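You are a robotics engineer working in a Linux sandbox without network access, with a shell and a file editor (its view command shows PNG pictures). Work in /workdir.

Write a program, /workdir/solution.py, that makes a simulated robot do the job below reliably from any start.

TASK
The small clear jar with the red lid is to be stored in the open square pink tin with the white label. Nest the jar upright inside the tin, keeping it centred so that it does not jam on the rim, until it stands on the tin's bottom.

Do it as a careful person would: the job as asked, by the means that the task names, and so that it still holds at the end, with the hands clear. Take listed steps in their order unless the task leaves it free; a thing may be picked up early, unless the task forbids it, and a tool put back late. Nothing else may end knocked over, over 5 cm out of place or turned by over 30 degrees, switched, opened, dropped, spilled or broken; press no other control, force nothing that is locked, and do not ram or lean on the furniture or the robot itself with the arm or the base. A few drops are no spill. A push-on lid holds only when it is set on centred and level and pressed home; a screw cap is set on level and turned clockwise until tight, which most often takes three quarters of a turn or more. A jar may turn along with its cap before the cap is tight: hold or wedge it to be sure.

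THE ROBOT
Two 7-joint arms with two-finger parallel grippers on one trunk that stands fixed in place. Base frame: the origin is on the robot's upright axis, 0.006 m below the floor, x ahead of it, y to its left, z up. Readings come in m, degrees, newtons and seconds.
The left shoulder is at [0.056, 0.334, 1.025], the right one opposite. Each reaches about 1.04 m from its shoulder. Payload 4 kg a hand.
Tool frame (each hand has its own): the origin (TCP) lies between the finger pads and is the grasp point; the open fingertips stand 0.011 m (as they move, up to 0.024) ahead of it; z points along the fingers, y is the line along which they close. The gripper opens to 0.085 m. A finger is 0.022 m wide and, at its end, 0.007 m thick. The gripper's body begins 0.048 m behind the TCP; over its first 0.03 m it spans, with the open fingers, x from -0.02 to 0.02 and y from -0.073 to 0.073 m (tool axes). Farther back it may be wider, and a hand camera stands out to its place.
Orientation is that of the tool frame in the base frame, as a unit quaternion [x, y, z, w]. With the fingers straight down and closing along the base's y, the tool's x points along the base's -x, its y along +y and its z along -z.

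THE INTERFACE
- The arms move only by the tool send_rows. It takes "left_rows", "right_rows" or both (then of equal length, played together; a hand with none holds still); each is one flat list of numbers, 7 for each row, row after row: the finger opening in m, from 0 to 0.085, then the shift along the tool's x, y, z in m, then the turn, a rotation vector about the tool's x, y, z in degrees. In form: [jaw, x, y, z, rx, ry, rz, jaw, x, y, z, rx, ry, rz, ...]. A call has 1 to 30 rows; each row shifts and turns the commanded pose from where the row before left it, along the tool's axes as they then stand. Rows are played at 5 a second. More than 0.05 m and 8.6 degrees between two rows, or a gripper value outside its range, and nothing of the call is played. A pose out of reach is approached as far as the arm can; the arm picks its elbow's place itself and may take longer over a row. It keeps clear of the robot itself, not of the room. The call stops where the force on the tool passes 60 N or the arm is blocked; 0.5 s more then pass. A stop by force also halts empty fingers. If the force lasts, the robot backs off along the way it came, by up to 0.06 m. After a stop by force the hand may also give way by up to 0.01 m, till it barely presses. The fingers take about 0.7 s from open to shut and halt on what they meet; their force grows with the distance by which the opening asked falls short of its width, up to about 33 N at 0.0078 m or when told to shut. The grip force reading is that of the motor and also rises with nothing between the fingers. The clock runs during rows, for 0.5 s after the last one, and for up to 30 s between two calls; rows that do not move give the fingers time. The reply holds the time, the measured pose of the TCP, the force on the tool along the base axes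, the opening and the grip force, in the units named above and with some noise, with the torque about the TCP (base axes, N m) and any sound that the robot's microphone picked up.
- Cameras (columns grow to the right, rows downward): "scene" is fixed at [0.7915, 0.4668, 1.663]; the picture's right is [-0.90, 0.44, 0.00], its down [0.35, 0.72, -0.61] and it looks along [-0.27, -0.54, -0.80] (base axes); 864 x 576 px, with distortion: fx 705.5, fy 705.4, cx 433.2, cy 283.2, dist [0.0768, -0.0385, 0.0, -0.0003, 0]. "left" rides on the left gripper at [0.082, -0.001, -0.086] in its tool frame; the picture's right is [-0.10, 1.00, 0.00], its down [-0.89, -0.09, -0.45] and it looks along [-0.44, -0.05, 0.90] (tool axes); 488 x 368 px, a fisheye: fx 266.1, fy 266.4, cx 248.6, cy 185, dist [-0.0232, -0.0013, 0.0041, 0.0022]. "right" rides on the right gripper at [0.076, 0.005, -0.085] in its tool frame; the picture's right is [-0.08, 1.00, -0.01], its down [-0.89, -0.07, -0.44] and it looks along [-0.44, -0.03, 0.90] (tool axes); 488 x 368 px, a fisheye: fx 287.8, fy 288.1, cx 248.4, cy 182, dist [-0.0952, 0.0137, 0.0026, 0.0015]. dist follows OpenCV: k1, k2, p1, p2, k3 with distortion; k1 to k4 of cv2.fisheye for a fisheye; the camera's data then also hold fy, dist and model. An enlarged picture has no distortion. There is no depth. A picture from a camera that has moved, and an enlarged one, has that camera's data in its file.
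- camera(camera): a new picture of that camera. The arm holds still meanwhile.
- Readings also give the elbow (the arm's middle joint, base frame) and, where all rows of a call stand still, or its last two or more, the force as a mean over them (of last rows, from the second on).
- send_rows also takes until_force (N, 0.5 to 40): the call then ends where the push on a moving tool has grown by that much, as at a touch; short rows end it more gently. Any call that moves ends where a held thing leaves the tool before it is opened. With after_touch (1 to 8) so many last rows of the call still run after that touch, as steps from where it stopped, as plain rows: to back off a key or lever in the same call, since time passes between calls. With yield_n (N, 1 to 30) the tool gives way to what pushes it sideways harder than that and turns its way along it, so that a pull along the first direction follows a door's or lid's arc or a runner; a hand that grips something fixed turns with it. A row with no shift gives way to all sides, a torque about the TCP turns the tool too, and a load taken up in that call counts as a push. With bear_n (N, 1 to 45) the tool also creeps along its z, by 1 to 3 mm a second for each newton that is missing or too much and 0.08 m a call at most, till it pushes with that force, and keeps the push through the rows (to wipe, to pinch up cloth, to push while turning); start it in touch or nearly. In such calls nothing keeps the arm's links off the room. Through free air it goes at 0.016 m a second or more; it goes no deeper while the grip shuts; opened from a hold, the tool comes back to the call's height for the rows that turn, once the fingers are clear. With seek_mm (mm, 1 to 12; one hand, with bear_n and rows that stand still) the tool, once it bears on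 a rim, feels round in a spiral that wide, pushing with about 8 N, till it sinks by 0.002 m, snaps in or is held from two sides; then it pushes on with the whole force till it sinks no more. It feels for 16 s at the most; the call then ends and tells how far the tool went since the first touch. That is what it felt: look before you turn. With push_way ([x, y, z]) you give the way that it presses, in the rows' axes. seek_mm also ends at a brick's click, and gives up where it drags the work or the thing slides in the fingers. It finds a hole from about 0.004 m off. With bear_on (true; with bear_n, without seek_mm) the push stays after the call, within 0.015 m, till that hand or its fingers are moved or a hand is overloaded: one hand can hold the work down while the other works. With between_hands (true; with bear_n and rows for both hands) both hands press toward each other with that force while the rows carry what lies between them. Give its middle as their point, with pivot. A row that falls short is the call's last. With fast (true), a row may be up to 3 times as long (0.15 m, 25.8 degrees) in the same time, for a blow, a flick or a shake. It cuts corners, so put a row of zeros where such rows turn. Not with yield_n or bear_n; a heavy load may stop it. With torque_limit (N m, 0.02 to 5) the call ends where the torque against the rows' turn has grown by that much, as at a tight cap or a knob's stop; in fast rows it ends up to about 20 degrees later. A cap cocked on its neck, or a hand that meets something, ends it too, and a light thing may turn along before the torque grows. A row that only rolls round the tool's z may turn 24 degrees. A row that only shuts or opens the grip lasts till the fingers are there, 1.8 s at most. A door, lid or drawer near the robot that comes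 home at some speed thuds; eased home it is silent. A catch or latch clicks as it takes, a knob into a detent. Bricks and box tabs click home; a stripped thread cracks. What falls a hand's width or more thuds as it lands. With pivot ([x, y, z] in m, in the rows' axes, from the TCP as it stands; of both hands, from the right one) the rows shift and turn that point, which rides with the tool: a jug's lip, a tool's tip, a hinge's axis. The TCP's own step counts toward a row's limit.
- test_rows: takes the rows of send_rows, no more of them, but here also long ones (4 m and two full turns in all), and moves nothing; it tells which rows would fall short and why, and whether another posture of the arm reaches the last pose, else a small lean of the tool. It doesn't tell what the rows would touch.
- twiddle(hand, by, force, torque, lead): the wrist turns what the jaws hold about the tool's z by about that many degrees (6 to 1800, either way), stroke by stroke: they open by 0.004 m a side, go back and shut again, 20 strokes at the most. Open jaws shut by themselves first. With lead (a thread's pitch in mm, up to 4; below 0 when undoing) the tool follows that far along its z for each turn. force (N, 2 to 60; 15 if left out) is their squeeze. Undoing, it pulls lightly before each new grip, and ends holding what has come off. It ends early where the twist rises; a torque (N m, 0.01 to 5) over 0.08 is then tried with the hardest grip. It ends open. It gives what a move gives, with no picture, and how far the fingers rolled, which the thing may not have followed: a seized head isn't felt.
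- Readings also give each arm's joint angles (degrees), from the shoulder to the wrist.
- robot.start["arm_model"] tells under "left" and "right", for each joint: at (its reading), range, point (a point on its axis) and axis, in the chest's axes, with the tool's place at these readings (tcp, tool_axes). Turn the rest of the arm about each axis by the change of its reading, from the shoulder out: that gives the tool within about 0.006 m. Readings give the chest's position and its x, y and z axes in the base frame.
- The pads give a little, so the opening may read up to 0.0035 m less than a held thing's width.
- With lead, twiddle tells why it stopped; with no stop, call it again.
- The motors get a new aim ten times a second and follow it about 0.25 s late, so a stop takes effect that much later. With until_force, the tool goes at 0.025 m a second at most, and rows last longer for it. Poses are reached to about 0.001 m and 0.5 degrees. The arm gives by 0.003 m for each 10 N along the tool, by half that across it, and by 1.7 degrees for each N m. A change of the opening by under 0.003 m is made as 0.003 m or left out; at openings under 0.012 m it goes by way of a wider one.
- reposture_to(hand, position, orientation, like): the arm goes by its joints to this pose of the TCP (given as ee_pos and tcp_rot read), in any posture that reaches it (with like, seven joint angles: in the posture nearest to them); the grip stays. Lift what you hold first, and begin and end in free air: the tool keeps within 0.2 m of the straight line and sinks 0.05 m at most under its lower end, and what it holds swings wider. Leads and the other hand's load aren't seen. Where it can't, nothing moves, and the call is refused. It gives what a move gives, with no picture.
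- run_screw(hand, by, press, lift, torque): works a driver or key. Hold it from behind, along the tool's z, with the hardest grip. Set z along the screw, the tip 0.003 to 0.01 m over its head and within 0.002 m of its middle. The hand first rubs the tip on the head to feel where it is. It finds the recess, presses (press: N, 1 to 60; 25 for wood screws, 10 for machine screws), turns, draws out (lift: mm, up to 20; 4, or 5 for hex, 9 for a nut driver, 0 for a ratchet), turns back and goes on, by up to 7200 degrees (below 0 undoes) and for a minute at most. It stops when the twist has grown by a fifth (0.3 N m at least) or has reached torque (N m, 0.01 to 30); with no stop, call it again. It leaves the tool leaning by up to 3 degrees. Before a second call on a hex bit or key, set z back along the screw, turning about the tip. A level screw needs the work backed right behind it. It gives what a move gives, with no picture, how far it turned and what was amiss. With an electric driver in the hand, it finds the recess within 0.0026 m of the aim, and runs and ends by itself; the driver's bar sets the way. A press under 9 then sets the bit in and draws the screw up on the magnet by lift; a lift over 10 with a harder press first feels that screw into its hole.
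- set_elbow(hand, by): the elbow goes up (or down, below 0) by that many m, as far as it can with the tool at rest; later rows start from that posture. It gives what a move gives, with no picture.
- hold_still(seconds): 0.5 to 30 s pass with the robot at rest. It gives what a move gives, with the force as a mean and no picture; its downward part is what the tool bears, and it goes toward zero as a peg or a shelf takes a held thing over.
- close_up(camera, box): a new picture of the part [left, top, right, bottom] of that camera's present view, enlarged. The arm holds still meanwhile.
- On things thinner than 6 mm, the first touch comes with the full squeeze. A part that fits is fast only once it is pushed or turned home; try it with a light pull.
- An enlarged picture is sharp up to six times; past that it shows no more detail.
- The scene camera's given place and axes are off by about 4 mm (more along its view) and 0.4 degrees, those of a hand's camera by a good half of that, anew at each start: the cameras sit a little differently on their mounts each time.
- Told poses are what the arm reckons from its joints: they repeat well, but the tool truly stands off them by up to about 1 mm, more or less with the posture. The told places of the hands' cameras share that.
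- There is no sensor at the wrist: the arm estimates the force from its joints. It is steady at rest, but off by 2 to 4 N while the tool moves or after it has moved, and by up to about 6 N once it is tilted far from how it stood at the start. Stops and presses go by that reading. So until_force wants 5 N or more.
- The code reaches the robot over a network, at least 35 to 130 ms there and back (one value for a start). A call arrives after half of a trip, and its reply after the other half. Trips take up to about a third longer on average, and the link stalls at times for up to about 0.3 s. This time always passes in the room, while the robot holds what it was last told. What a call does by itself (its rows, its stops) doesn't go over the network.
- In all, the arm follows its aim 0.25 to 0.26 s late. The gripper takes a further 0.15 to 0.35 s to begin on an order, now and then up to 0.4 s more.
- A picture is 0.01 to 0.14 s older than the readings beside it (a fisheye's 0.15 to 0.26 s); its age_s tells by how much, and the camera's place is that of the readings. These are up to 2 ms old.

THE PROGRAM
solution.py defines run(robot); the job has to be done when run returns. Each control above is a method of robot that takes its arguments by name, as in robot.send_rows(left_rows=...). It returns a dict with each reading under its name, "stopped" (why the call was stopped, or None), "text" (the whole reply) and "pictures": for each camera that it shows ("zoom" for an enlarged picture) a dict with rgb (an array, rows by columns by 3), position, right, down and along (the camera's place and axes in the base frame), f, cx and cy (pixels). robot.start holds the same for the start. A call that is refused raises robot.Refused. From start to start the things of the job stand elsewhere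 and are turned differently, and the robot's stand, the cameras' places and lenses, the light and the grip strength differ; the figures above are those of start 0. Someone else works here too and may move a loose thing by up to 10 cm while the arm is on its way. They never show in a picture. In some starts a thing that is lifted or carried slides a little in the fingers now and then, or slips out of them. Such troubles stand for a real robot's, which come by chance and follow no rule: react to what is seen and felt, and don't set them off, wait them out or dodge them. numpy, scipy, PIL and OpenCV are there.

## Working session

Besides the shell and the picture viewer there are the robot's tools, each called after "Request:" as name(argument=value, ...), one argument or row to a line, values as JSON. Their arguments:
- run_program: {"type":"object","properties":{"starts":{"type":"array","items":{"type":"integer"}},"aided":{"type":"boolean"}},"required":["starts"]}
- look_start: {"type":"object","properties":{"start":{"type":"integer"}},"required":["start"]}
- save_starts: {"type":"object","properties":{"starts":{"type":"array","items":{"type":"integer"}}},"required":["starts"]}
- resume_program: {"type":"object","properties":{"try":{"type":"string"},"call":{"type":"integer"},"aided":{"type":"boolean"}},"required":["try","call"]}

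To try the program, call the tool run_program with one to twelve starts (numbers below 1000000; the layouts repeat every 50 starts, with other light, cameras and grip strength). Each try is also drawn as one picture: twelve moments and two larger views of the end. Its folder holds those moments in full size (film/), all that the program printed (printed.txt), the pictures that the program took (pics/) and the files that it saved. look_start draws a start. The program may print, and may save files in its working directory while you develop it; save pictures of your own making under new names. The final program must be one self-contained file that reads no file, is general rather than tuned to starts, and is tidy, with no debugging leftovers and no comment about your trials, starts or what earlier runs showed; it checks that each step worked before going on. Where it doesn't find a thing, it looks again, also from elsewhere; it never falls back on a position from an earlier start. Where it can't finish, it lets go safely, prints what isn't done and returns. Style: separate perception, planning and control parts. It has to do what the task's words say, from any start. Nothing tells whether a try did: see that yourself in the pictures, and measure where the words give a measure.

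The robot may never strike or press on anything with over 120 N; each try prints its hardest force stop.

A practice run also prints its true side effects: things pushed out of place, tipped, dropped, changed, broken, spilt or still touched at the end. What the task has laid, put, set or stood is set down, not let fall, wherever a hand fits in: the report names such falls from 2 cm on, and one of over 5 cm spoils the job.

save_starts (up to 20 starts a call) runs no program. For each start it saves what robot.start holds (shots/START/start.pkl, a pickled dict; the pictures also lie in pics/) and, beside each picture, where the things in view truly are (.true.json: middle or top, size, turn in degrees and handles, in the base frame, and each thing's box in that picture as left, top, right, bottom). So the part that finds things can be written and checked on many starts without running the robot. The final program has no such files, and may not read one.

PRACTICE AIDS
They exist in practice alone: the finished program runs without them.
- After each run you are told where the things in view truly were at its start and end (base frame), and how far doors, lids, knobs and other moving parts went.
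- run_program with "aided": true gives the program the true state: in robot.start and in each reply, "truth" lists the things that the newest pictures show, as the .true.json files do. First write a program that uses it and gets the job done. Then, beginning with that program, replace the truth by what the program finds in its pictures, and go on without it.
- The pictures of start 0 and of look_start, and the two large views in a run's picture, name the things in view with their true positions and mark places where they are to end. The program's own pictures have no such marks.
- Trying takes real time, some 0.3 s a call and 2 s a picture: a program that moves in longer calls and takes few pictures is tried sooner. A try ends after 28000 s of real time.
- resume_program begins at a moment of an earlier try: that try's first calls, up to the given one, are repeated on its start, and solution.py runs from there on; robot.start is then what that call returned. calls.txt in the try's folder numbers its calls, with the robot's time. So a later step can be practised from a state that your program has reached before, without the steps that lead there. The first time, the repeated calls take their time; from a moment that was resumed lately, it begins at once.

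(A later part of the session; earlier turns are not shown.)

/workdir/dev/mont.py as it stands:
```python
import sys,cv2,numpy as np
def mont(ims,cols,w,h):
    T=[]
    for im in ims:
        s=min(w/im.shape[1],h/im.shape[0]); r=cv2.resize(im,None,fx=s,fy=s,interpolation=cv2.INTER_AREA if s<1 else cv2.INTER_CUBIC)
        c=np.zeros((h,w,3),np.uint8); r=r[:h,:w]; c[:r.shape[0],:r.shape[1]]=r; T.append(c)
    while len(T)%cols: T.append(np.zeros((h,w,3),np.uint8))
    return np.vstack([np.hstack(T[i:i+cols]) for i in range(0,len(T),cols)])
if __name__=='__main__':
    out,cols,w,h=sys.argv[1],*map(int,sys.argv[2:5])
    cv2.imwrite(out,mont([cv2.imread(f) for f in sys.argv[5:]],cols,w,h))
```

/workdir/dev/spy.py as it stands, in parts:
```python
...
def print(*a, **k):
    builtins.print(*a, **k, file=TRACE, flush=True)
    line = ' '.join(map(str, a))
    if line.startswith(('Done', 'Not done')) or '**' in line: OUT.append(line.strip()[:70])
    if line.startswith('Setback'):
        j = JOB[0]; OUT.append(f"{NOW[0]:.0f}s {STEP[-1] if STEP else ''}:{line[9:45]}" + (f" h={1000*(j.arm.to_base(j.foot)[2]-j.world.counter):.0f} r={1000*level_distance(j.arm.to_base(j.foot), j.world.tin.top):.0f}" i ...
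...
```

```bash
cd /workdir && cat src/e_job.py; cat dev/spy.py
```

```text
# ---------------------------------------------------------------------------
# The job
# ---------------------------------------------------------------------------

class Setback(Exception):
    """A step did not work. The job frees its hand, looks at things anew and tries again."""


class Job:
    def __init__(self, robot):
        self.robot = robot
        self.world = World()
        self.arm, self.idle = Arm(robot, "left"), Arm(robot, "right")
        self.lean = EASY_LEAN
        self.foot = None        # middle of the jar's base in tool axes, while it is held
        self.jar_axis = None    # from the lid to the base, in tool axes
        self.way_back = []      # poses that take the held jar from over the tin to beside it

    def run(self):
        patience = PATIENCE
        while True:
            try:
                self.attempt()
                print("Done: the jar stands upright on the tin's bottom.")
                return
            except (Setback, self.robot.Refused) as setback:
                print(f"Setback: {setback}.")
                patience -= 1 if self.foot is not None else 3
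                self.free_hand()
                if patience <= 0:
                    print(f"Not done: the jar does not stand in the tin, as {setback}.")
                    return

    def attempt(self):
        world = self.world
        self.survey()
        self.choose_arm()
        if not world.jar_is_over_tin():
            self.measure_tin()
        self.measure_jar()
        if not world.jar_is_sunk():
            self.grasp()
            if not world.jar_is_over_tin():
                self.carry()
            self.enter_tin()
            self.lower()
            self.release()
        self.seat()
        self.rise()

    # Moving about

    def posts(self, arm):
        """The tall things that this arm has to go round."""
        other = self.idle if arm is self.arm else self.arm
        return [*self.world.posts(), Post(other.tcp + 0.4 * UP, 0.07, 0.04)]

    def go(self, goal, arm=None):
        """Moves an empty hand above all the low things and round the tall ones."""
        arm = arm or self.arm
        low_things = Post(self.world.clutter_height() * UP, np.inf, 0.015)
        way = arm.planner.route(arm.pose, goal, [*self.posts(arm), low_things])
        if way is None:
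            raise Setback("the hand has no clear way")
        if not arm.follow(way, TRAVEL_SPEED):
            raise Setback("the hand was held up on its way")

    def rise(self):
        """Takes the hand straight up, clear of the things."""
        rise = self.world.clutter_height() + 0.09 - self.arm.pose[2]
        if rise > 0:
            self.arm.move(raised(self.arm.pose, rise), LIFT_SPEED)

    def vantage(self, target, distance, heading):
        return self.arm.planner.vantage(target, distance, heading, self.lean, self.posts(self.arm))

    def plan(self, step):
        """The poses of a planner's step, for where the things now stand."""
        cost, poses = step(self.world.jar, self.world.tin, self.lean, self.posts(self.arm))
        if cost >= IMPOSSIBLE:
            raise Setback("the hand cannot get at the things as they stand")
        return poses

    # Finding and measuring

    def scene(self):
        return View(self.robot.camera(camera="scene")["pictures"]["scene"])

    def survey(self):
        """Finds the things roughly, from further places if need be."""
        for lookout in [None, *LOOKOUTS]:
            if lookout:
                target = np.array([*lookout, self.world.counter])
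                self.park_idle_arm([target])
                self.go(self.vantage(target, 0.5, bearing(target - self.arm.planner.shoulder)))
            missing = self.world.survey([self.scene(), self.arm.look(), self.idle.look()])
            if not missing:
                return
        raise Setback(f"no upright {' and no '.join(missing)} is to be seen")

    def choose_arm(self):
        world = self.world
        plans = {arm: arm.planner.lean(world.jar, world.tin, world.posts()) for arm in (self.arm, self.idle)}
        if plans[self.idle][0] < plans[self.arm][0]:
            self.arm, self.idle = self.idle, self.arm
        self.lean = plans[self.arm][1]
        self.park_idle_arm([world.jar.top, world.tin.top])

    def choose_lean(self):
        self.lean = self.arm.planner.lean(self.world.jar, self.world.tin, self.posts(self.arm))[1]

    def park_idle_arm(self, targets):
        self.go(self.idle.planner.parking(self.robot.start["pictures"]["scene"]["position"], targets), self.idle)

    def watch(self, name, vantage):
        """Measures a thing from vantage(), going after it if it was moved: (camera place, Thing)."""
        for _ in range(4):
            expected = self.world.things[name]
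            self.go(vantage())
            view = self.arm.look()
            self.world.add_views([view])
            rough = self.world.spot(name, view) or self.world.spot(name, self.scene())
            if rough is None:
                break
            if level_distance(rough.top, expected.top) < 0.03:
                exact = self.fit(name, view, rough)
                if exact:
                    self.world.things[name] = exact
                    return view.position, exact
        self.world.forget(name)
        raise Setback(f"the {name} is not where it seemed to be")

    def fit(self, name, view, rough, **options):
        """The thing placed exactly in an enlarged part of the hand's view; or None."""
        box = view.box_around(rough.top, 0.06)
        return box and FITS[name](self.arm.look_closely(box), rough, **options)

    def measure(self, name, far, near):
        """Two looks from different distances give a thing's place and its size."""
        for _ in range(3):
            thing = triangulate([self.watch(name, far), self.watch(name, near)])
            if thing:
                self.world.things[name] = thing
                return
        self.world.forget(name)
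        raise Setback(f"two looks at the {name} disagree")

    def measure_tin(self):
        def vantage(distance):
            poses = self.arm.planner.nesting(world.jar, world.tin, self.lean, self.posts(self.arm))[1]
            return self.vantage(world.tin.top, distance, poses[0, 3])

        world = self.world
        self.measure("tin", lambda: vantage(FAR), lambda: vantage(NEAR))
        world.counter = world.tin.top[2] - world.tin.scale * TIN_HEIGHT

    def measure_jar(self):
        """Ends with the hand over the lid, ready to take it."""
        def far():
            self.choose_lean()
            poses = self.arm.planner.grasp(world.jar, world.tin, self.lean, self.posts(self.arm))[1]
            return self.vantage(world.jar.top, FAR, poses[0, 3])

        def near():
            if world.jar_is_sunk():
                return self.vantage(world.tin.top, NEAR, self.arm.pose[3])
            self.choose_lean()
            return self.plan(self.arm.planner.grasp)[0]

        world = self.world
        self.measure("jar", far, near)

    def check_tin(self, view):
        """Makes sure that the view does not show the tin at another place."""
        tin = self.world.seen("tin", view)
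        if tin and level_distance(tin.top, self.world.tin.top) > 0.035:
            self.world.things["tin"] = tin
            raise Setback("the tin has been moved")

    def lid_in_hand(self):
        """The lid's top in tool axes, if it is seen between the fingers."""
        expected = replace(self.world.jar, top=self.arm.to_base(pinch_point(self.lean)))
        lid = self.fit("jar", self.arm.look(), expected)
        if lid is None or np.linalg.norm(lid.top - expected.top) > 0.013:
            raise Setback("the lid is not where it belongs between the fingers")
        return self.arm.to_tool(lid.top)

    # Handling the jar

    def holds_lid(self):
        return abs(self.arm.opening - 2 * LID_RADIUS * self.world.jar.scale) < 0.005

    def check_grip(self):
        if not self.holds_lid():
            raise Setback("the jar is not in the fingers")

    def take_along(self, poses, speed):
        arrived = self.arm.follow(poses, speed)
        self.check_grip()
        if not arrived:
            raise Setback("the hand was held up with the jar")

    def grasp(self):
        arm, jar = self.arm, self.world.jar
        grasp = grasp_poses(jar, *arm.pose[3:])[1]
        if not (arm.move(raised(grasp, PINCH_DEPTH + 0.005), LIFT_SPEED) and arm.feel(grasp, FEEL_SPEED)):
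            raise Setback("the fingers did not get round the lid")
        lid = arm.to_base(self.lid_in_hand())
        arm.move(arm.pose + [*lid - arm.to_base(pinch_point(self.lean)), 0, 0], FEEL_SPEED)
        arm.set_jaw(0.0)
        self.jar_axis = -jar.scale * JAR_HEIGHT * UP @ arm.axes
        self.foot = pinch_point(self.lean) + self.jar_axis
        self.way_back = []
        self.check_grip()

    def carry(self):
        """Takes the jar low over the counter to beside the tin, then up and over its mouth."""
        arm, world = self.arm, self.world
        over = self.plan(arm.planner.nesting)[0]
        lifted = raised(arm.pose, max(world.counter + CARRY_HEIGHT - arm.to_base(self.foot)[2], 0.01))
        way = arm.planner.carry(lifted, over, world.tin, self.posts(arm), world.hazards())
        if way is None:
            raise Setback("the jar has no clear way to the tin")
        self.check_tin(self.scene())
        self.take_along([lifted], LIFT_SPEED)
        self.take_along(way, CARRY_SPEED)
        self.check_tin(self.scene())
        self.foot = self.lid_in_hand() + self.jar_axis
        over = pose_at(self.foot, world.tin.top + RIM_GAP * UP, *over[3:])
        beside = raised(arm.pose, over[2] - arm.pose[2])
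        self.take_along([beside], CARRY_SPEED)
        self.way_back = [over, beside]
        self.take_along([over], CARRY_SPEED)
        self.check_tin(self.scene())

    def depth(self):
        """How far the held jar's base is below the tin's rim."""
        return self.world.tin.top[2] - self.arm.to_base(self.foot)[2]

    def enter_tin(self):
        """Gets the jar's base through the mouth, where it passes only at certain turns."""
        arm = self.arm
        self.foot = self.lid_in_hand() + self.jar_axis
        sag = arm.to_base(self.foot) - arm.pose[:3] - tool_axes(arm.pose) @ self.foot
        mouth, heading = self.world.tin.top - sag, arm.pose[3]
        depth = max(-0.006, self.depth() - 0.004)
        for twist in TWISTS:
            for turned in (arm.pose[3], heading + twist):
                self.take_along([pose_at(self.foot, mouth - depth * UP, turned, self.lean)], FEEL_SPEED)
            arm.feel(raised(arm.pose, -TIN_NECK - 0.012), CREEP_SPEED)
            self.check_grip()
            if self.depth() > TIN_NECK:
                return
            depth = self.depth() - 0.004
        raise Setback("the jar catches on the tin's rim")

    def lower(self):
        """Lowers the jar until the fingers meet the tin's corners."""
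        def fingers_at(height):
            return raised(arm.pose, self.world.tin.top[2] + height - arm.to_base(fingertip(TIP_ON_LID))[2])

        arm = self.arm
        went_down = any(arm.feel(fingers_at(0.004), FEEL_SPEED, force) or not self.holds_lid()
                        for force in (TOUCH_FORCE, TOUCH_FORCE, PUSH_FORCE))
        self.check_grip()
        if not went_down:
            raise Setback("the jar sticks on its way down")
        met_nothing = arm.feel(fingers_at(-0.018), CREEP_SPEED)
        self.check_grip()
        if met_nothing:
            raise Setback("the fingers did not meet the tin")

    def release(self):
        """Opens just enough to free the lid, so that the fingers do not wedge in the tin."""
        self.world.jar_left_at(self.arm.to_base(self.foot))
        self.foot = None
        self.arm.set_jaw(min(self.arm.opening + RELEASE_GAP, JAW_OPEN))
        self.arm.move(raised(self.arm.pose, 0.06), LIFT_SPEED)
        self.arm.set_jaw(JAW_OPEN)

    def seat(self):
        """Makes sure that the jar is down: by sight, or else by a push with the fingertips."""
        arm, world = self.arm, self.world
        self.watch("jar", lambda: self.vantage(world.tin.top, NEAR, arm.pose[3]))
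        rim = self.fit("tin", world.views[-1], replace(world.tin, top=np.array([*world.jar.top[:2], world.tin.top[2]])))
        if not (world.jar_is_sunk() and rim):
            raise Setback("the jar is not down in the tin")
        if world.jar.top[2] < world.nested_height() + 0.003:
            return
        tip = fingertip(TIP_WHEN_SHUT)
        over = pose_at(tip, world.jar.top + 0.015 * UP, *arm.pose[3:])
        arm.set_jaw(0.0)
        self.go(raised(over, 0.03))
        arm.move(over, LIFT_SPEED)
        arm.feel(raised(over, world.nested_height() - world.jar.top[2] - 0.023), CREEP_SPEED, PUSH_FORCE)
        reached = arm.to_base(tip)[2]
        if reached > world.nested_height() + 0.004:
            raise Setback("the jar sticks above the tin's bottom")

    def free_hand(self):
        """Sets a held jar down, away from the tin's mouth if it came from there, and lifts the open hand."""
        arm = self.arm
        if self.foot is not None:
            if self.holds_lid():
                arm.follow(self.way_back, LIFT_SPEED)
            if self.holds_lid():
                arm.feel(raised(arm.pose, self.world.counter - 0.008 - arm.to_base(self.foot)[2]), FEEL_SPEED)
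            self.release()
        self.rise()
        arm.set_jaw(JAW_OPEN)


def run(robot):
    Job(robot).run()


# ---- development logging ----
import pickle, time, traceback
np.set_printoptions(precision=1, suppress=True, linewidth=200)
import builtins
TRACE = open('trace.txt', 'w'); OUT = []
def print(*a, **k):
    builtins.print(*a, **k, file=TRACE, flush=True)
    line = ' '.join(map(str, a))
    if line.startswith(('Done', 'Not done')) or '**' in line: OUT.append(line.strip()[:70])
    if line.startswith('Setback'):
        j = JOB[0]; OUT.append(f"{NOW[0]:.0f}s {STEP[-1] if STEP else ''}:{line[9:45]}" + (f" h={1000*(j.arm.to_base(j.foot)[2]-j.world.counter):.0f} r={1000*level_distance(j.arm.to_base(j.foot), j.world.tin.top):.0f}" if j.foot is not None else '')); STEP.clear()
STEP = []
K = {}; LOG = []; NOW = [0.0]; LAST = {}
def top_of(n):
    t = K[{'jar': 'trim jar', 'tin': 'tea tin'}[n]]; return np.array([*t['centre'][:2], t['foot_top_z'][1]])
class Spy:
    def __init__(s, r):
        s.r = r; s.start = r.start; s.Refused = r.Refused; s.note(r.start); s.st = r.start
    def note(s, rep):
        NOW[0] = rep.get('t', NOW[0])
        for t in rep.get('truth') or []:
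            o = K.get(t['name'])
            if o and 'centre' in t and t['name'] not in ('trim jar', 'enamel mug') and np.linalg.norm(np.subtract(o['centre'], t['centre'])) > 0.004:
                print(f"   ** t={NOW[0]} {t['name']} moved {1000*np.subtract(t['centre'], o['centre'])} since t={LAST[t['name']]}")
            K[t['name']] = t; LAST[t['name']] = NOW[0]
    def __getattr__(s, n):
        def call(**k):
            rep = getattr(s.r, n)(**k); s.note(rep)
            if rep.get('pictures'): LOG.append((n, k, rep, {a: b for a, b in s.st.items() if a not in ('pictures', 'truth')}, dict(K)))
            else: s.st = rep
            if n == 'send_rows':
                h = 'left' if 'left_rows' in k else 'right'
                extra = [l.split(';')[0].replace('the force on the tool changed by as much as was asked', 'force') for l in rep['text'].split('\n') if not l.startswith(('t:', 'left_', 'right_', 'chest', 'left joints', 'right joints'))]
                if extra: print(f"   t={NOW[0]} F={rep[h+'_contact_force']} o={rep[h+'_opening']}", ' | '.join(extra)[:200])
            return rep
        return call
def traced(name, after=None):
    old = getattr(Job, name)
    def new(self, *a, **k):
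        STEP.append(name); r = old(self, *a, **k); STEP.pop()
        try: print(f"t={NOW[0]} {name}", after(self, r, *a) if after and (K or name in ('choose_arm',)) else '')
        except Exception as e: print(name, 'trace failed', repr(e))
        return r
    setattr(Job, name, new)
def err(n, t): return f"{n} err {1000*(t.top-top_of(n))} s={t.scale:.4f}" + (f" yaw {wrap(t.yaw/DEG-K['tea tin']['yaw'],90):.1f}" if n == 'tin' else f" tilt {K['trim jar']['tilt']}")
traced('survey', lambda j, r: err('jar', j.world.jar) + ' ' + err('tin', j.world.tin) + f" flask {j.world.flask is not None and 100*j.world.flask[:2]} {K.get('flask cup', {}).get('centre')}")
traced('choose_arm', lambda j, r: f"{j.arm.hand} lean {j.lean/DEG:.0f} park {j.idle.pose[3]/DEG:.0f}")
traced('fit', lambda j, r, n, *a: err(n, r) if r else 'FAILED')
traced('measure', lambda j, r, n, *a: err(n, j.world.things[n]) + f" cam {j.arm.camera_score:.2f} {1000*j.arm.camera_shift}")
traced('lid_in_hand', lambda j, r: f"off {1000*Rotation.from_rotvec([0,-j.lean,0]).inv().apply(r-pinch_point(j.lean))} lean {j.lean/DEG:.0f} o={j.arm.opening} g={j.arm.reading[j.arm.hand+'_grasp_force']} q={j.arm.reading[j.arm.hand+'_joint angles']}")
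traced('grasp'); traced('carry'); traced('release')
traced('enter_tin', lambda j, r: f"depth {1000*j.depth():.1f} offdiag {wrap(j.arm.pose[3]/DEG-K['tea tin']['yaw']-45,90):.0f}")
def fall(j, r):
    j.arm.look()
    return f"depth {1000*j.depth():.1f} FALL {1000*(K['trim jar']['foot_top_z'][0]-K['tea tin']['foot_top_z'][0]-0.004):.0f}"
traced('lower', fall)
traced('seat', lambda j, r: f"over nested {1000*(j.world.jar.top[2]-j.world.nested_height()):.1f}")
_feel = Arm.feel
def feel(self, *a, **k):
    r = _feel(self, *a, **k)
    if JOB[0].foot is not None and not r: print(f"      felt at depth {1000*JOB[0].depth():.1f}")
    return r
Arm.feel = feel
JOB = [None]
_carry = Planner.carry
def carry(self, start, over, tin, posts, hz):
    way = _carry(self, start, over, tin, posts, hz); w = JOB[0].world
    c = (w.jar.top+w.tin.top)/2; st = np.arange(-.36, .36, .003); plane = np.stack(np.broadcast_arrays(c[0]-st[:, None], c[1]-st, w.counter), axis=-1)
    im = w.views[0].sample(w.views[0].rgb, plane)[..., ::-1]*0.7; im[..., 2] += 50*hz(plane); im = im.clip(0, 255).astype(np.uint8).copy()
    px = lambda p: (int((c[1]-p[1]+.36)/.003), int((c[0]-p[0]+.36)/.003))
    if way is not None: cv2.polylines(im, [np.array([px(p) for p in (start, *way, over)])], False, (0, 255, 255), 1); cv2.circle(im, px(way[-1]), 11, (0, 255, 255))
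    cv2.imwrite(f'map{int(NOW[0]):04d}.png', im); return way
Planner.carry = carry
def run(robot):
    t0 = time.process_time()
    try:
        JOB[0] = Job(Spy(robot)); JOB[0].run()
    finally:
        pickle.dump(LOG, open('log.pkl', 'wb')); builtins.print(' | '.join(OUT))
```

```bash
cd /workdir && ls runs/016_start*/map*.png && python3 dev/mont.py /tmp/m.png 5 300 300 runs/016_start*/map*.png; cat runs/016_start13/trace.txt
```

```text
runs/016_start13/map0066.png
runs/016_start14/map0046.png
runs/016_start18/map0040.png
runs/016_start29/map0037.png
runs/016_start3/map0037.png
runs/016_start3/map0074.png
runs/016_start3/map0111.png
runs/016_start4/map0039.png
runs/016_start5/map0037.png
runs/016_start5/map0074.png
runs/016_start5/map0110.png
runs/016_start6/map0048.png
runs/016_start6/map0083.png
runs/016_start6/map0119.png
t=2.7 survey jar err [ -0.1 -11.7  -6. ] s=1.0000 tilt 0 tin err [ -1.5 -16.   -6. ] s=1.0000 yaw -3.0 flask [95.4 14.4] None
t=12.3 choose_arm left lean 36 park -55
t=19.4 fit tin err [0.4 1.  0.4] s=1.0000 yaw 0.3
t=22.7 fit tin err [ 0.6  0.8 -0.1] s=1.0000 yaw 0.4
t=22.7 measure tin err [ 0.6  0.9 -0. ] s=1.0006 yaw 0.4 cam 0.85 [-0.4 -1.9 -2.3]
t=27.4 fit jar err [-0.2  1.   0.1] s=1.0000 tilt 0
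t=31.4 fit jar err [-0.5  0.7 -0. ] s=1.0000 tilt 0
t=31.4 measure jar err [-0.4  0.9  0.7] s=0.9970 tilt 0 cam 0.85 [-0.4 -1.9 -2.3]
t=36.1 fit FAILED
Setback: the lid is not where it belongs between the fingers.
t=42.2 survey jar err [-2.4 -8.1 -0.1] s=0.9970 tilt 0 tin err [ 0.6  0.9 -0. ] s=1.0006 yaw 0.4 flask [97.  15.2] [0.964, 0.15, 1.038]
t=44.0 choose_arm left lean 36 park -55
t=48.0 fit tin err [ 0.8  1.3 -0.5] s=1.0006 yaw 0.4
t=51.3 fit tin err [ 0.5  0.8 -0.2] s=1.0006 yaw 0.4
t=51.3 measure tin err [0.4 1.1 0.4] s=0.9977 yaw 0.4 cam 0.85 [-0.4 -1.9 -2.3]
t=55.5 fit jar err [-0.2  0.8  1.2] s=0.9970 tilt 0
t=58.8 fit jar err [-0.6  0.6  0.7] s=0.9970 tilt 0
t=58.8 measure jar err [-0.5  0.7  1.7] s=0.9933 tilt 0 cam 0.85 [-0.4 -1.9 -2.3]
t=63.4 fit jar err [-0.6  0.1  0.8] s=0.9933 tilt 0
t=63.4 lid_in_hand off [-0.2  1.5  0.2] lean 36 o=0.0853 g=0.0 q=[14.7, 43.4, 9.2, 81.1, -18.7, 20.8, 16.0]
t=66.6 grasp 
t=72.3 fit jar err [-0.7 -0.2  0.3] s=0.9933 tilt 0
t=72.3 lid_in_hand off [0.5 0.  0.3] lean 36 o=0.0572 g=29.4 q=[44.6, 56.4, 37.2, 51.5, -13.4, 47.2, -30.0]
t=76.7 carry 
t=78.0 fit jar err [-0.5  0.5 -0.4] s=0.9933 tilt 0
t=78.0 lid_in_hand off [ 0.9 -0.3  0.8] lean 36 o=0.0572 g=29.9 q=[54.4, 50.8, 39.9, 47.3, -8.5, 59.7, -38.2]
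t=83.1 enter_tin depth 17.2 offdiag 0
   t=89.6 F=[-1.4, 0.9, 0.8] o=0.0572 stopped in row 11 (left hand): force
      felt at depth 82.9
t=89.6 lower depth 82.5 FALL 26
t=96.5 release 
t=98.7 fit jar err [ 0.9  0.7 -0.2] s=0.9933 tilt 0
t=98.7 fit tin err [0.5 0.6 0.3] s=0.9977 yaw -0.4
t=98.7 seat over nested -0.2
Done: the jar stands upright on the tin's bottom.
```

View /tmp/m.png

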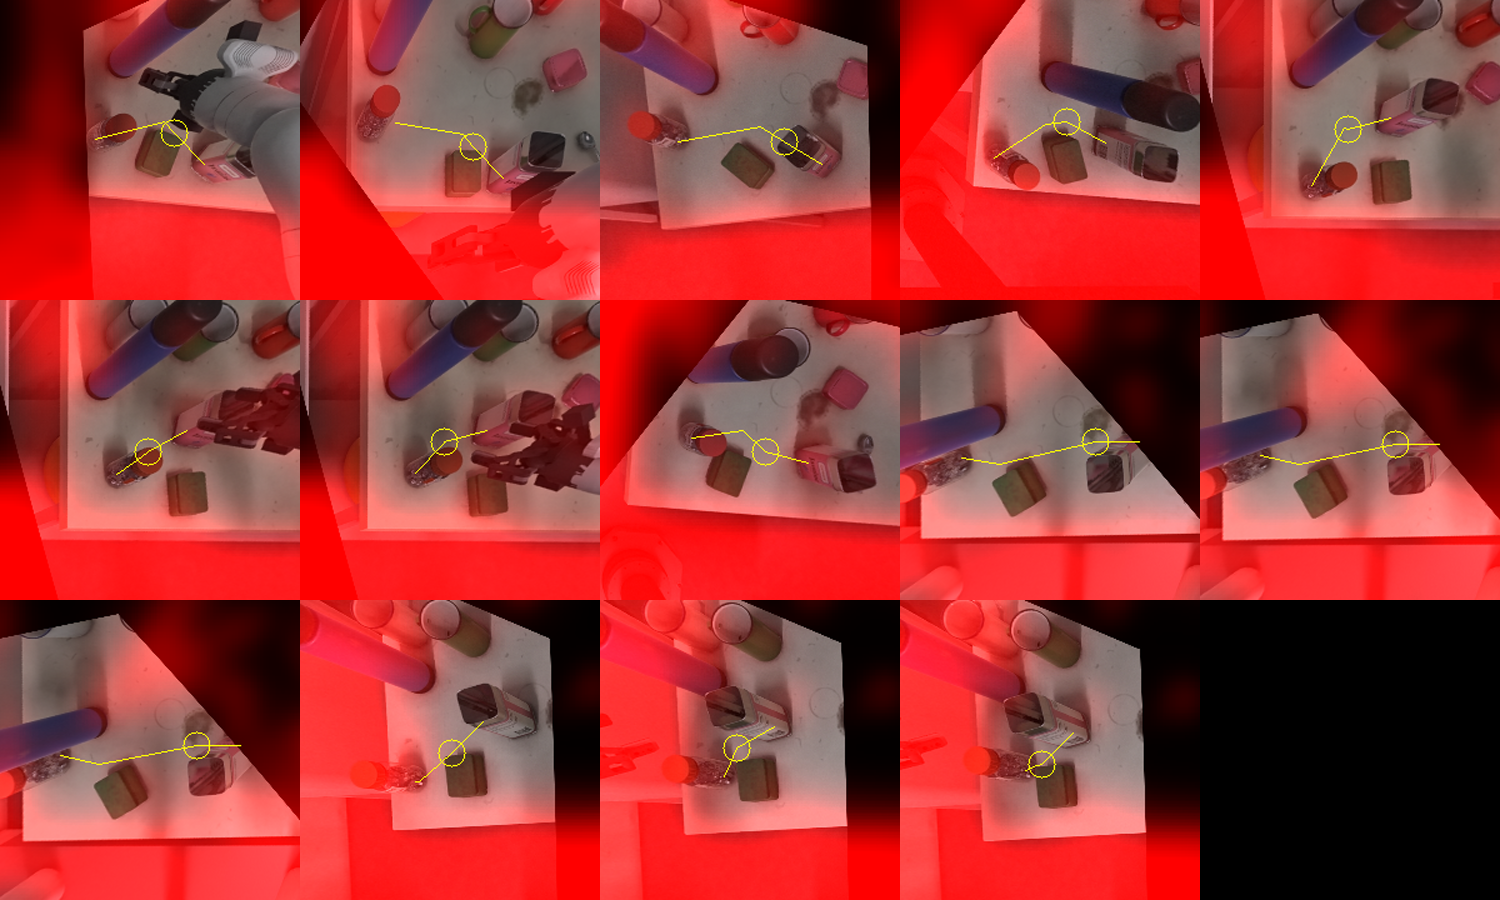

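```bash
cd /workdir && python3 -c "
import pickle,numpy as np
L=pickle.load(open('runs/016_start13/log.pkl','rb'))
for n,k,rep,st,K in L:
    print(rep.get('t'),n,k,K['trim jar']['centre'],K['tea tin']['centre'])
" | head -24
```

```text
None camera {'camera': 'scene'} [0.837, 0.178, 0.854] [0.721, -0.06, 0.863]
None camera {'camera': 'left'} [0.837, 0.178, 0.854] [0.721, -0.06, 0.863]
None camera {'camera': 'right'} [0.837, 0.178, 0.854] [0.721, -0.06, 0.863]
None camera {'camera': 'left'} [0.837, 0.178, 0.854] [0.721, -0.06, 0.863]
None close_up {'camera': 'left', 'box': [200, 136, 301, 237]} [0.837, 0.178, 0.854] [0.721, -0.06, 0.863]
None camera {'camera': 'left'} [0.837, 0.178, 0.854] [0.721, -0.06, 0.863]
None close_up {'camera': 'left', 'box': [183, 109, 350, 276]} [0.837, 0.178, 0.854] [0.721, -0.06, 0.863]
None camera {'camera': 'left'} [0.837, 0.178, 0.854] [0.721, -0.06, 0.863]
None close_up {'camera': 'left', 'box': [203, 139, 306, 242]} [0.837, 0.178, 0.854] [0.721, -0.06, 0.863]
None camera {'camera': 'left'} [0.837, 0.178, 0.854] [0.721, -0.06, 0.863]
None close_up {'camera': 'left', 'box': [180, 194, 360, 368]} [0.837, 0.178, 0.854] [0.721, -0.06, 0.863]
None camera {'camera': 'left'} [0.783, 0.203, 0.854] [0.721, -0.06, 0.863]
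None close_up {'camera': 'left', 'box': [144, 166, 399, 368]} [0.783, 0.203, 0.854] [0.721, -0.06, 0.863]
None camera {'camera': 'scene'} [0.783, 0.203, 0.854] [0.721, -0.06, 0.863]
None camera {'camera': 'left'} [0.783, 0.203, 0.854] [0.721, -0.06, 0.863]
None camera {'camera': 'right'} [0.783, 0.203, 0.854] [0.721, -0.06, 0.863]
None camera {'camera': 'left'} [0.783, 0.203, 0.854] [0.721, -0.06, 0.863]
None close_up {'camera': 'left', 'box': [215, 141, 317, 242]} [0.783, 0.203, 0.854] [0.721, -0.06, 0.863]
None camera {'camera': 'left'} [0.783, 0.203, 0.854] [0.721, -0.06, 0.863]
None close_up {'camera': 'left', 'box': [186, 109, 352, 277]} [0.783, 0.203, 0.854] [0.721, -0.06, 0.863]
None camera {'camera': 'left'} [0.783, 0.203, 0.854] [0.721, -0.06, 0.863]
None close_up {'camera': 'left', 'box': [208, 138, 309, 240]} [0.783, 0.203, 0.854] [0.721, -0.06, 0.863]
None camera {'camera': 'left'} [0.783, 0.203, 0.854] [0.721, -0.06, 0.863]
None close_up {'camera': 'left', 'box': [181, 193, 360, 367]} [0.783, 0.203, 0.854] [0.721, -0.06, 0.863]
```

Request:
run_program(
  starts=[0,1,2,7,8,9,10,11,12,15,16,17],
  aided=true,
)

```text
start 0: the program ran to its end; ended at 87 s after 68 calls; force stops 0; side effects: none; picture: runs/017_start0/film.png
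truly, at the start (base frame, m): trim jar middle [0.713, 0.137, 0.854], turned 152.0 degrees; tea tin middle [0.798, -0.077, 0.863], turned -159.0 degrees
truly, at the end (base frame, m): trim jar middle [0.795, -0.08, 0.858], turned 136.0 degrees; tea tin middle [0.795, -0.08, 0.863], turned -161.0 degrees; sponge middle [0.728, 0.029, 0.822]; teaspoon middle [0.712, -0.271, 0.813], turned 52.0 degrees; flask cup middle [0.945, 0.16, 1.038], turned -33.0 degrees; vacuum flask middle [0.945, 0.16, 0.933], turned -33.0 degrees; lid middle [0.89, -0.226, 0.815], turned 56.0 degrees; enamel mug middle [1.082, -0.161, 0.846], turned 156.0 degrees; enamel mug middle [1.104, 0.163, 0.846], turned -23.0 degrees
truly, parts that move: kettle lid turns from 0 (shut) to 82 (open) degrees: -0 at the start, -0 to -0 on the way, -0 at the end
Done: the jar stands upright on the tin's bottom.

start 1: the program ran to its end; ended at 65 s after 59 calls; force stops 0; side effects: none; picture: runs/017_start1/film.png
truly, at the start (base frame, m): trim jar middle [0.813, -0.038, 0.838], turned 128.0 degrees; tea tin middle [0.656, -0.146, 0.847], turned -29.0 degrees; sponge middle [0.692, 0.11, 0.807]; flask cup middle [0.862, 0.192, 1.022], turned -52.0 degrees
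truly, at the end (base frame, m): trim jar middle [0.655, -0.146, 0.842], turned 124.0 degrees; tea tin middle [0.655, -0.146, 0.847], turned -29.0 degrees; teaspoon middle [0.756, -0.235, 0.798], turned 19.0 degrees; sponge middle [0.692, 0.11, 0.807]; lid middle [0.918, -0.148, 0.799], turned 64.0 degrees; flask cup middle [0.862, 0.192, 1.022], turned -52.0 degrees
truly, parts that move: kettle lid turns from 0 (shut) to 82 (open) degrees: -0 at the start, -0 to -0 on the way, -0 at the end
Done: the jar stands upright on the tin's bottom.

start 2: the program ran to its end; ended at 71 s after 59 calls; force stops 0; side effects: none; picture: runs/017_start2/film.png
truly, at the start (base frame, m): trim jar middle [0.582, 0.175, 0.85], turned -136.0 degrees; tea tin middle [0.76, -0.158, 0.859], turned 44.0 degrees; flask cup middle [0.738, 0.118, 1.034], turned 54.0 degrees; sponge middle [0.697, -0.062, 0.819]; vacuum flask middle [0.738, 0.118, 0.929], turned 54.0 degrees
truly, at the end (base frame, m): trim jar middle [0.76, -0.158, 0.854], turned -180.0 degrees; tea tin middle [0.76, -0.158, 0.859], turned 45.0 degrees; sponge middle [0.697, -0.062, 0.819]; flask cup middle [0.738, 0.118, 1.034], turned 54.0 degrees; vacuum flask middle [0.738, 0.118, 0.929], turned 54.0 degrees; lid middle [0.945, -0.103, 0.811], turned 101.0 degrees; teaspoon middle [0.882, -0.333, 0.81], turned 6.0 degrees; tap spout middle [0.529, 0.783, 1.133], turned to 0.0 degrees (shut 0.0, open 60.0); enamel mug middle [1.013, 0.121, 0.842], turned 132.0 degrees
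truly, parts that move: tap spout turns from 0 (shut) to 60 (open) degrees: 0 at the start, 0 to 0 on the way, 0 at the end
Done: the jar stands upright on the tin's bottom.

start 7: the program ran to its end; ended at 92 s after 68 calls; force stops 0; side effects: none; picture: runs/017_start7/film.png
truly, at the start (base frame, m): trim jar middle [0.769, 0.286, 0.849], turned 172.0 degrees; tea tin middle [0.824, 0.062, 0.858], turned 170.0 degrees
truly, at the end (base frame, m): trim jar middle [0.819, 0.063, 0.853], turned 124.0 degrees; tea tin middle [0.819, 0.063, 0.858], turned 169.0 degrees; flask cup middle [0.846, 0.204, 1.034], turned 2.0 degrees; vacuum flask middle [0.846, 0.204, 0.928], turned 2.0 degrees; sponge middle [0.7, 0.183, 0.818]; lid middle [0.913, -0.163, 0.811], turned -31.0 degrees; enamel mug middle [1.054, 0.011, 0.842], turned 130.0 degrees; teaspoon middle [0.821, -0.269, 0.809], turned 50.0 degrees; enamel mug middle [1.132, 0.164, 0.842], turned 80.0 degrees; enamel mug middle [1.13, 0.297, 0.842], turned 19.0 degrees
Done: the jar stands upright on the tin's bottom.

start 8: the program ran to its end; ended at 75 s after 62 calls; force stops 0; side effects: none; picture: runs/017_start8/film.png
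truly, at the start (base frame, m): trim jar middle [0.539, 0.108, 0.847], turned -69.0 degrees; tea tin middle [0.695, -0.112, 0.856], turned 138.0 degrees; flask cup middle [0.739, 0.064, 1.032], turned -42.0 degrees; sponge middle [0.646, -0.018, 0.816]; vacuum flask middle [0.739, 0.064, 0.926], turned -42.0 degrees
truly, at the end (base frame, m): trim jar middle [0.693, -0.112, 0.851], turned -104.0 degrees; tea tin middle [0.693, -0.112, 0.856], turned 140.0 degrees; flask cup middle [0.739, 0.064, 1.032], turned -42.0 degrees; sponge middle [0.646, -0.018, 0.816]; vacuum flask middle [0.739, 0.064, 0.926], turned -42.0 degrees; lid middle [0.815, -0.292, 0.809], turned 24.0 degrees; enamel mug middle [0.974, -0.026, 0.84], turned 86.0 degrees; teaspoon middle [0.65, -0.477, 0.807], turned 16.0 degrees; enamel mug middle [1.021, -0.164, 0.84], turned 174.0 degrees
Done: the jar stands upright on the tin's bottom.

start 9: the program ran to its end; ended at 124 s after 98 calls; force stops 0; side effects: none; picture: runs/017_start9/film.png
truly, at the start (base frame, m): trim jar middle [0.679, 0.316, 0.843], turned -173.0 degrees; tea tin middle [0.715, -0.132, 0.852], turned 144.0 degrees
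truly, at the end (base frame, m): trim jar middle [0.718, -0.13, 0.847], turned -171.0 degrees; tea tin middle [0.719, -0.13, 0.852], turned 144.0 degrees; teaspoon middle [0.817, -0.237, 0.803], turned 54.0 degrees; sponge middle [0.711, 0.149, 0.812]; lid middle [0.931, -0.119, 0.805], turned -30.0 degrees; fabric roll middle [-0.31, -0.863, 1.006], turned -176.0 degrees
truly, parts that move: kettle lid turns from 0 (shut) to 82 (open) degrees: -0 at the start, -0 to -0 on the way, -0 at the end; lunch box lid turns from 0 (shut) to 105 (open) degrees: -0 at the start, -0 to -0 on the way, -0 at the end; kettle switch turns from 0 (shut) to 14 (open) degrees: 0 at the start, 0 to 0 on the way, 0 at the end
35s lid_in_hand:the lid is not where it belongs betw | Done: the jar stands upright on the tin's bottom.

start 10: the program ran to its end; ended at 312 s after 257 calls; force stops 0; side effects: none; picture: runs/017_start10/film.png
truly, at the start (base frame, m): trim jar middle [0.567, 0.147, 0.838], turned -176.0 degrees; tea tin middle [0.795, -0.142, 0.847], turned 142.0 degrees; flask cup middle [0.618, 0.28, 1.023], turned 22.0 degrees; vacuum flask middle [0.618, 0.28, 0.917], turned 22.0 degrees
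truly, at the end (base frame, m): trim jar middle [0.795, -0.142, 0.842], turned 152.0 degrees; tea tin middle [0.795, -0.142, 0.847], turned 144.0 degrees; flask cup middle [0.618, 0.28, 1.023], turned 22.0 degrees; vacuum flask middle [0.618, 0.28, 0.917], turned 22.0 degrees; sponge middle [0.669, 0.033, 0.807]
truly, parts that move: tap spout turns from 0 (shut) to 60 (open) degrees: 0 at the start, 0 to 0 on the way, 0 at the end; kettle lid turns from 0 (shut) to 82 (open) degrees: -0 at the start, -0 to -0 on the way, -0 at the end; kettle switch turns from 0 (shut) to 14 (open) degrees: 0 at the start, 0 to 0 on the way, 0 at the end; lunch box lid turns from 0 (shut) to 105 (open) degrees: -0 at the start, -0 to -0 on the way, -0 at the end
108s seat:the jar sticks above the tin's botto | 134s measure:the jar is not where it seemed to be | 144s measure:the tin is not where it seemed to be | 187s survey:no upright tin is to be seen. | 228s survey:no upright tin is to be seen. | 268s survey:no upright tin is to be seen. | 308s survey:no upright tin is to be seen. | Not done: the jar does not stand in the tin, as no upright tin is to b

start 11: the program ran to its end; ended at 86 s after 68 calls; force stops 0; side effects: none; picture: runs/017_start11/film.png
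truly, at the start (base frame, m): trim jar middle [0.768, 0.193, 0.845], turned -149.0 degrees; tea tin middle [0.751, -0.095, 0.854], turned -60.0 degrees
truly, at the end (base frame, m): trim jar middle [0.752, -0.094, 0.849], turned -163.0 degrees; tea tin middle [0.752, -0.094, 0.854], turned -63.0 degrees; sponge middle [0.731, 0.074, 0.814]; flask cup middle [0.93, 0.081, 1.03], turned -2.0 degrees; vacuum flask middle [0.93, 0.081, 0.924], turned -2.0 degrees; teaspoon middle [0.759, -0.332, 0.805], turned 51.0 degrees; lid middle [0.888, -0.263, 0.807], turned 31.0 degrees; enamel mug middle [1.092, -0.02, 0.838], turned 46.0 degrees
Done: the jar stands upright on the tin's bottom.

start 12: the program ran to its end; ended at 85 s after 65 calls; force stops 0; side effects: none; picture: runs/017_start12/film.png
truly, at the start (base frame, m): trim jar middle [0.725, 0.236, 0.84], turned 69.0 degrees; tea tin middle [0.736, -0.204, 0.849], turned 99.0 degrees
truly, at the end (base frame, m): trim jar middle [0.737, -0.207, 0.844], turned 37.0 degrees; tea tin middle [0.737, -0.207, 0.849], turned 100.0 degrees; sponge middle [0.789, -0.013, 0.809]; teaspoon middle [0.764, -0.365, 0.8], turned -27.0 degrees; lid middle [0.917, -0.24, 0.802], turned -16.0 degrees; enamel mug middle [1.092, -0.155, 0.833], turned 90.0 degrees
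truly, parts that move: kettle lid turns from 0 (shut) to 82 (open) degrees: -0 at the start, -0 to -0 on the way, -0 at the end; lunch box lid turns from 0 (shut) to 105 (open) degrees: -0 at the start, -0 to -0 on the way, -0 at the end; kettle switch turns from 0 (shut) to 14 (open) degrees: 0 at the start, 0 to 0 on the way, 0 at the end
Done: the jar stands upright on the tin's bottom.

start 15: the program ran to its end; ended at 249 s after 214 calls; force stops 0; side effects: none; picture: runs/017_start15/film.png
truly, at the start (base frame, m): trim jar middle [0.526, 0.116, 0.84], turned 44.0 degrees; tea tin middle [0.815, -0.111, 0.849], turned -101.0 degrees; flask cup middle [0.666, 0.346, 1.025], turned 25.0 degrees; vacuum flask middle [0.666, 0.346, 0.919], turned 25.0 degrees
truly, at the end (base frame, m): trim jar middle [0.82, -0.109, 0.844], turned 34.0 degrees; tea tin middle [0.82, -0.109, 0.849], turned -101.0 degrees; teaspoon middle [0.926, -0.121, 0.8], turned 51.0 degrees; lid middle [0.948, 0.025, 0.802], turned -9.0 degrees; sponge middle [0.722, 0.128, 0.809]; kettle switch middle [1.228, -0.151, 0.831], turned to 0.0 degrees (shut 0.0, open 14.0); kettle middle [1.246, -0.053, 0.907], turned -25.0 degrees; enamel mug middle [1.051, 0.235, 0.833], turned 131.0 degrees; kettle base middle [1.218, -0.04, 0.804], turned -25.0 degrees
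truly, parts that move: tap spout turns from 0 (shut) to 60 (open) degrees: 0 at the start, 0 to 0 on the way, 0 at the end; kettle lid turns from 0 (shut) to 82 (open) degrees: -0 at the start, -0 to -0 on the way, -0 at the end; kettle switch turns from 0 (shut) to 14 (open) degrees: 0 at the start, 0 to 0 on the way, 0 at the end; lunch box lid turns from 0 (shut) to 105 (open) degrees: -0 at the start, -0 to -0 on the way, -0 at the end
80s seat:the jar sticks above the tin's botto | 108s seat:the jar sticks above the tin's botto | 135s seat:the jar sticks above the tin's botto | 162s seat:the jar sticks above the tin's botto | 190s seat:the jar sticks above the tin's botto | 218s seat:the jar sticks above the tin's botto | 245s seat:the jar sticks above the tin's botto | Not done: the jar does not stand in the tin, as the jar sticks above t

start 16: the program ran to its end; ended at 90 s after 71 calls; force stops 0; side effects: none; picture: runs/017_start16/film.png
truly, at the start (base frame, m): trim jar middle [0.853, 0.045, 0.856], turned -154.0 degrees; tea tin middle [0.767, -0.346, 0.865], turned -168.0 degrees
truly, at the end (base frame, m): trim jar middle [0.74, -0.439, 0.86], turned 147.0 degrees; tea tin middle [0.74, -0.439, 0.865], turned -169.0 degrees; teaspoon middle [0.805, -0.478, 0.816], turned 45.0 degrees; lid middle [0.965, -0.384, 0.818], turned 50.0 degrees; lunch box lid middle [0.813, -0.728, 0.876], turned to -0.0 degrees (shut 0.0, open 105.0); sponge middle [0.749, -0.069, 0.825]; lunch box middle [0.815, -0.729, 0.83], turned -122.0 degrees
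truly, parts that move: lunch box lid turns from 0 (shut) to 105 (open) degrees: -0 at the start, -0 to -0 on the way, -0 at the end; kettle switch turns from 0 (shut) to 14 (open) degrees: 0 at the start, 0 to 0 on the way, 0 at the end; kettle lid turns from 0 (shut) to 82 (open) degrees: -0 at the start, -0 to -0 on the way, -0 at the end
** t=25.0 tea tin moved [-26. -94.   0.] since t=22.1 | Done: the jar stands upright on the tin's bottom.

start 17: the program ran to its end; ended at 300 s after 303 calls; force stops 0; side effects: none; picture: runs/017_start17/film.png
truly, at the start (base frame, m): trim jar middle [0.725, 0.254, 0.84], turned 151.0 degrees; tea tin middle [0.833, -0.033, 0.849], turned -179.0 degrees
truly, at the end (base frame, m): trim jar middle [0.788, 0.052, 0.84], turned 157.0 degrees; tea tin middle [0.833, -0.033, 0.849], turned -179.0 degrees; sponge middle [0.795, 0.154, 0.809]; flask cup middle [0.971, 0.242, 1.024], turned -53.0 degrees; lid middle [0.972, -0.127, 0.801], turned -25.0 degrees; vacuum flask middle [0.971, 0.242, 0.919], turned -53.0 degrees; teaspoon middle [0.879, -0.198, 0.799], turned -17.0 degrees
truly, parts that move: lunch box lid turns from 0 (shut) to 105 (open) degrees: -0 at the start, -0 to -0 on the way, -0 at the end; kettle lid turns from 0 (shut) to 82 (open) degrees: -0 at the start, -0 to -0 on the way, -0 at the end
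61s lower:the jar sticks on its way down. h=89 r=6 | 102s measure:the hand has no clear way. | 122s measure:the tin is not where it seemed to be | 156s measure:the tin is not where it seemed to be | 190s measure:the tin is not where it seemed to be | 225s measure:the tin is not where it seemed to be | 260s measure:the tin is not where it seemed to be | 297s measure:the tin is not where it seemed to be | Not done: the jar does not stand in the tin, as the tin is not where i
```

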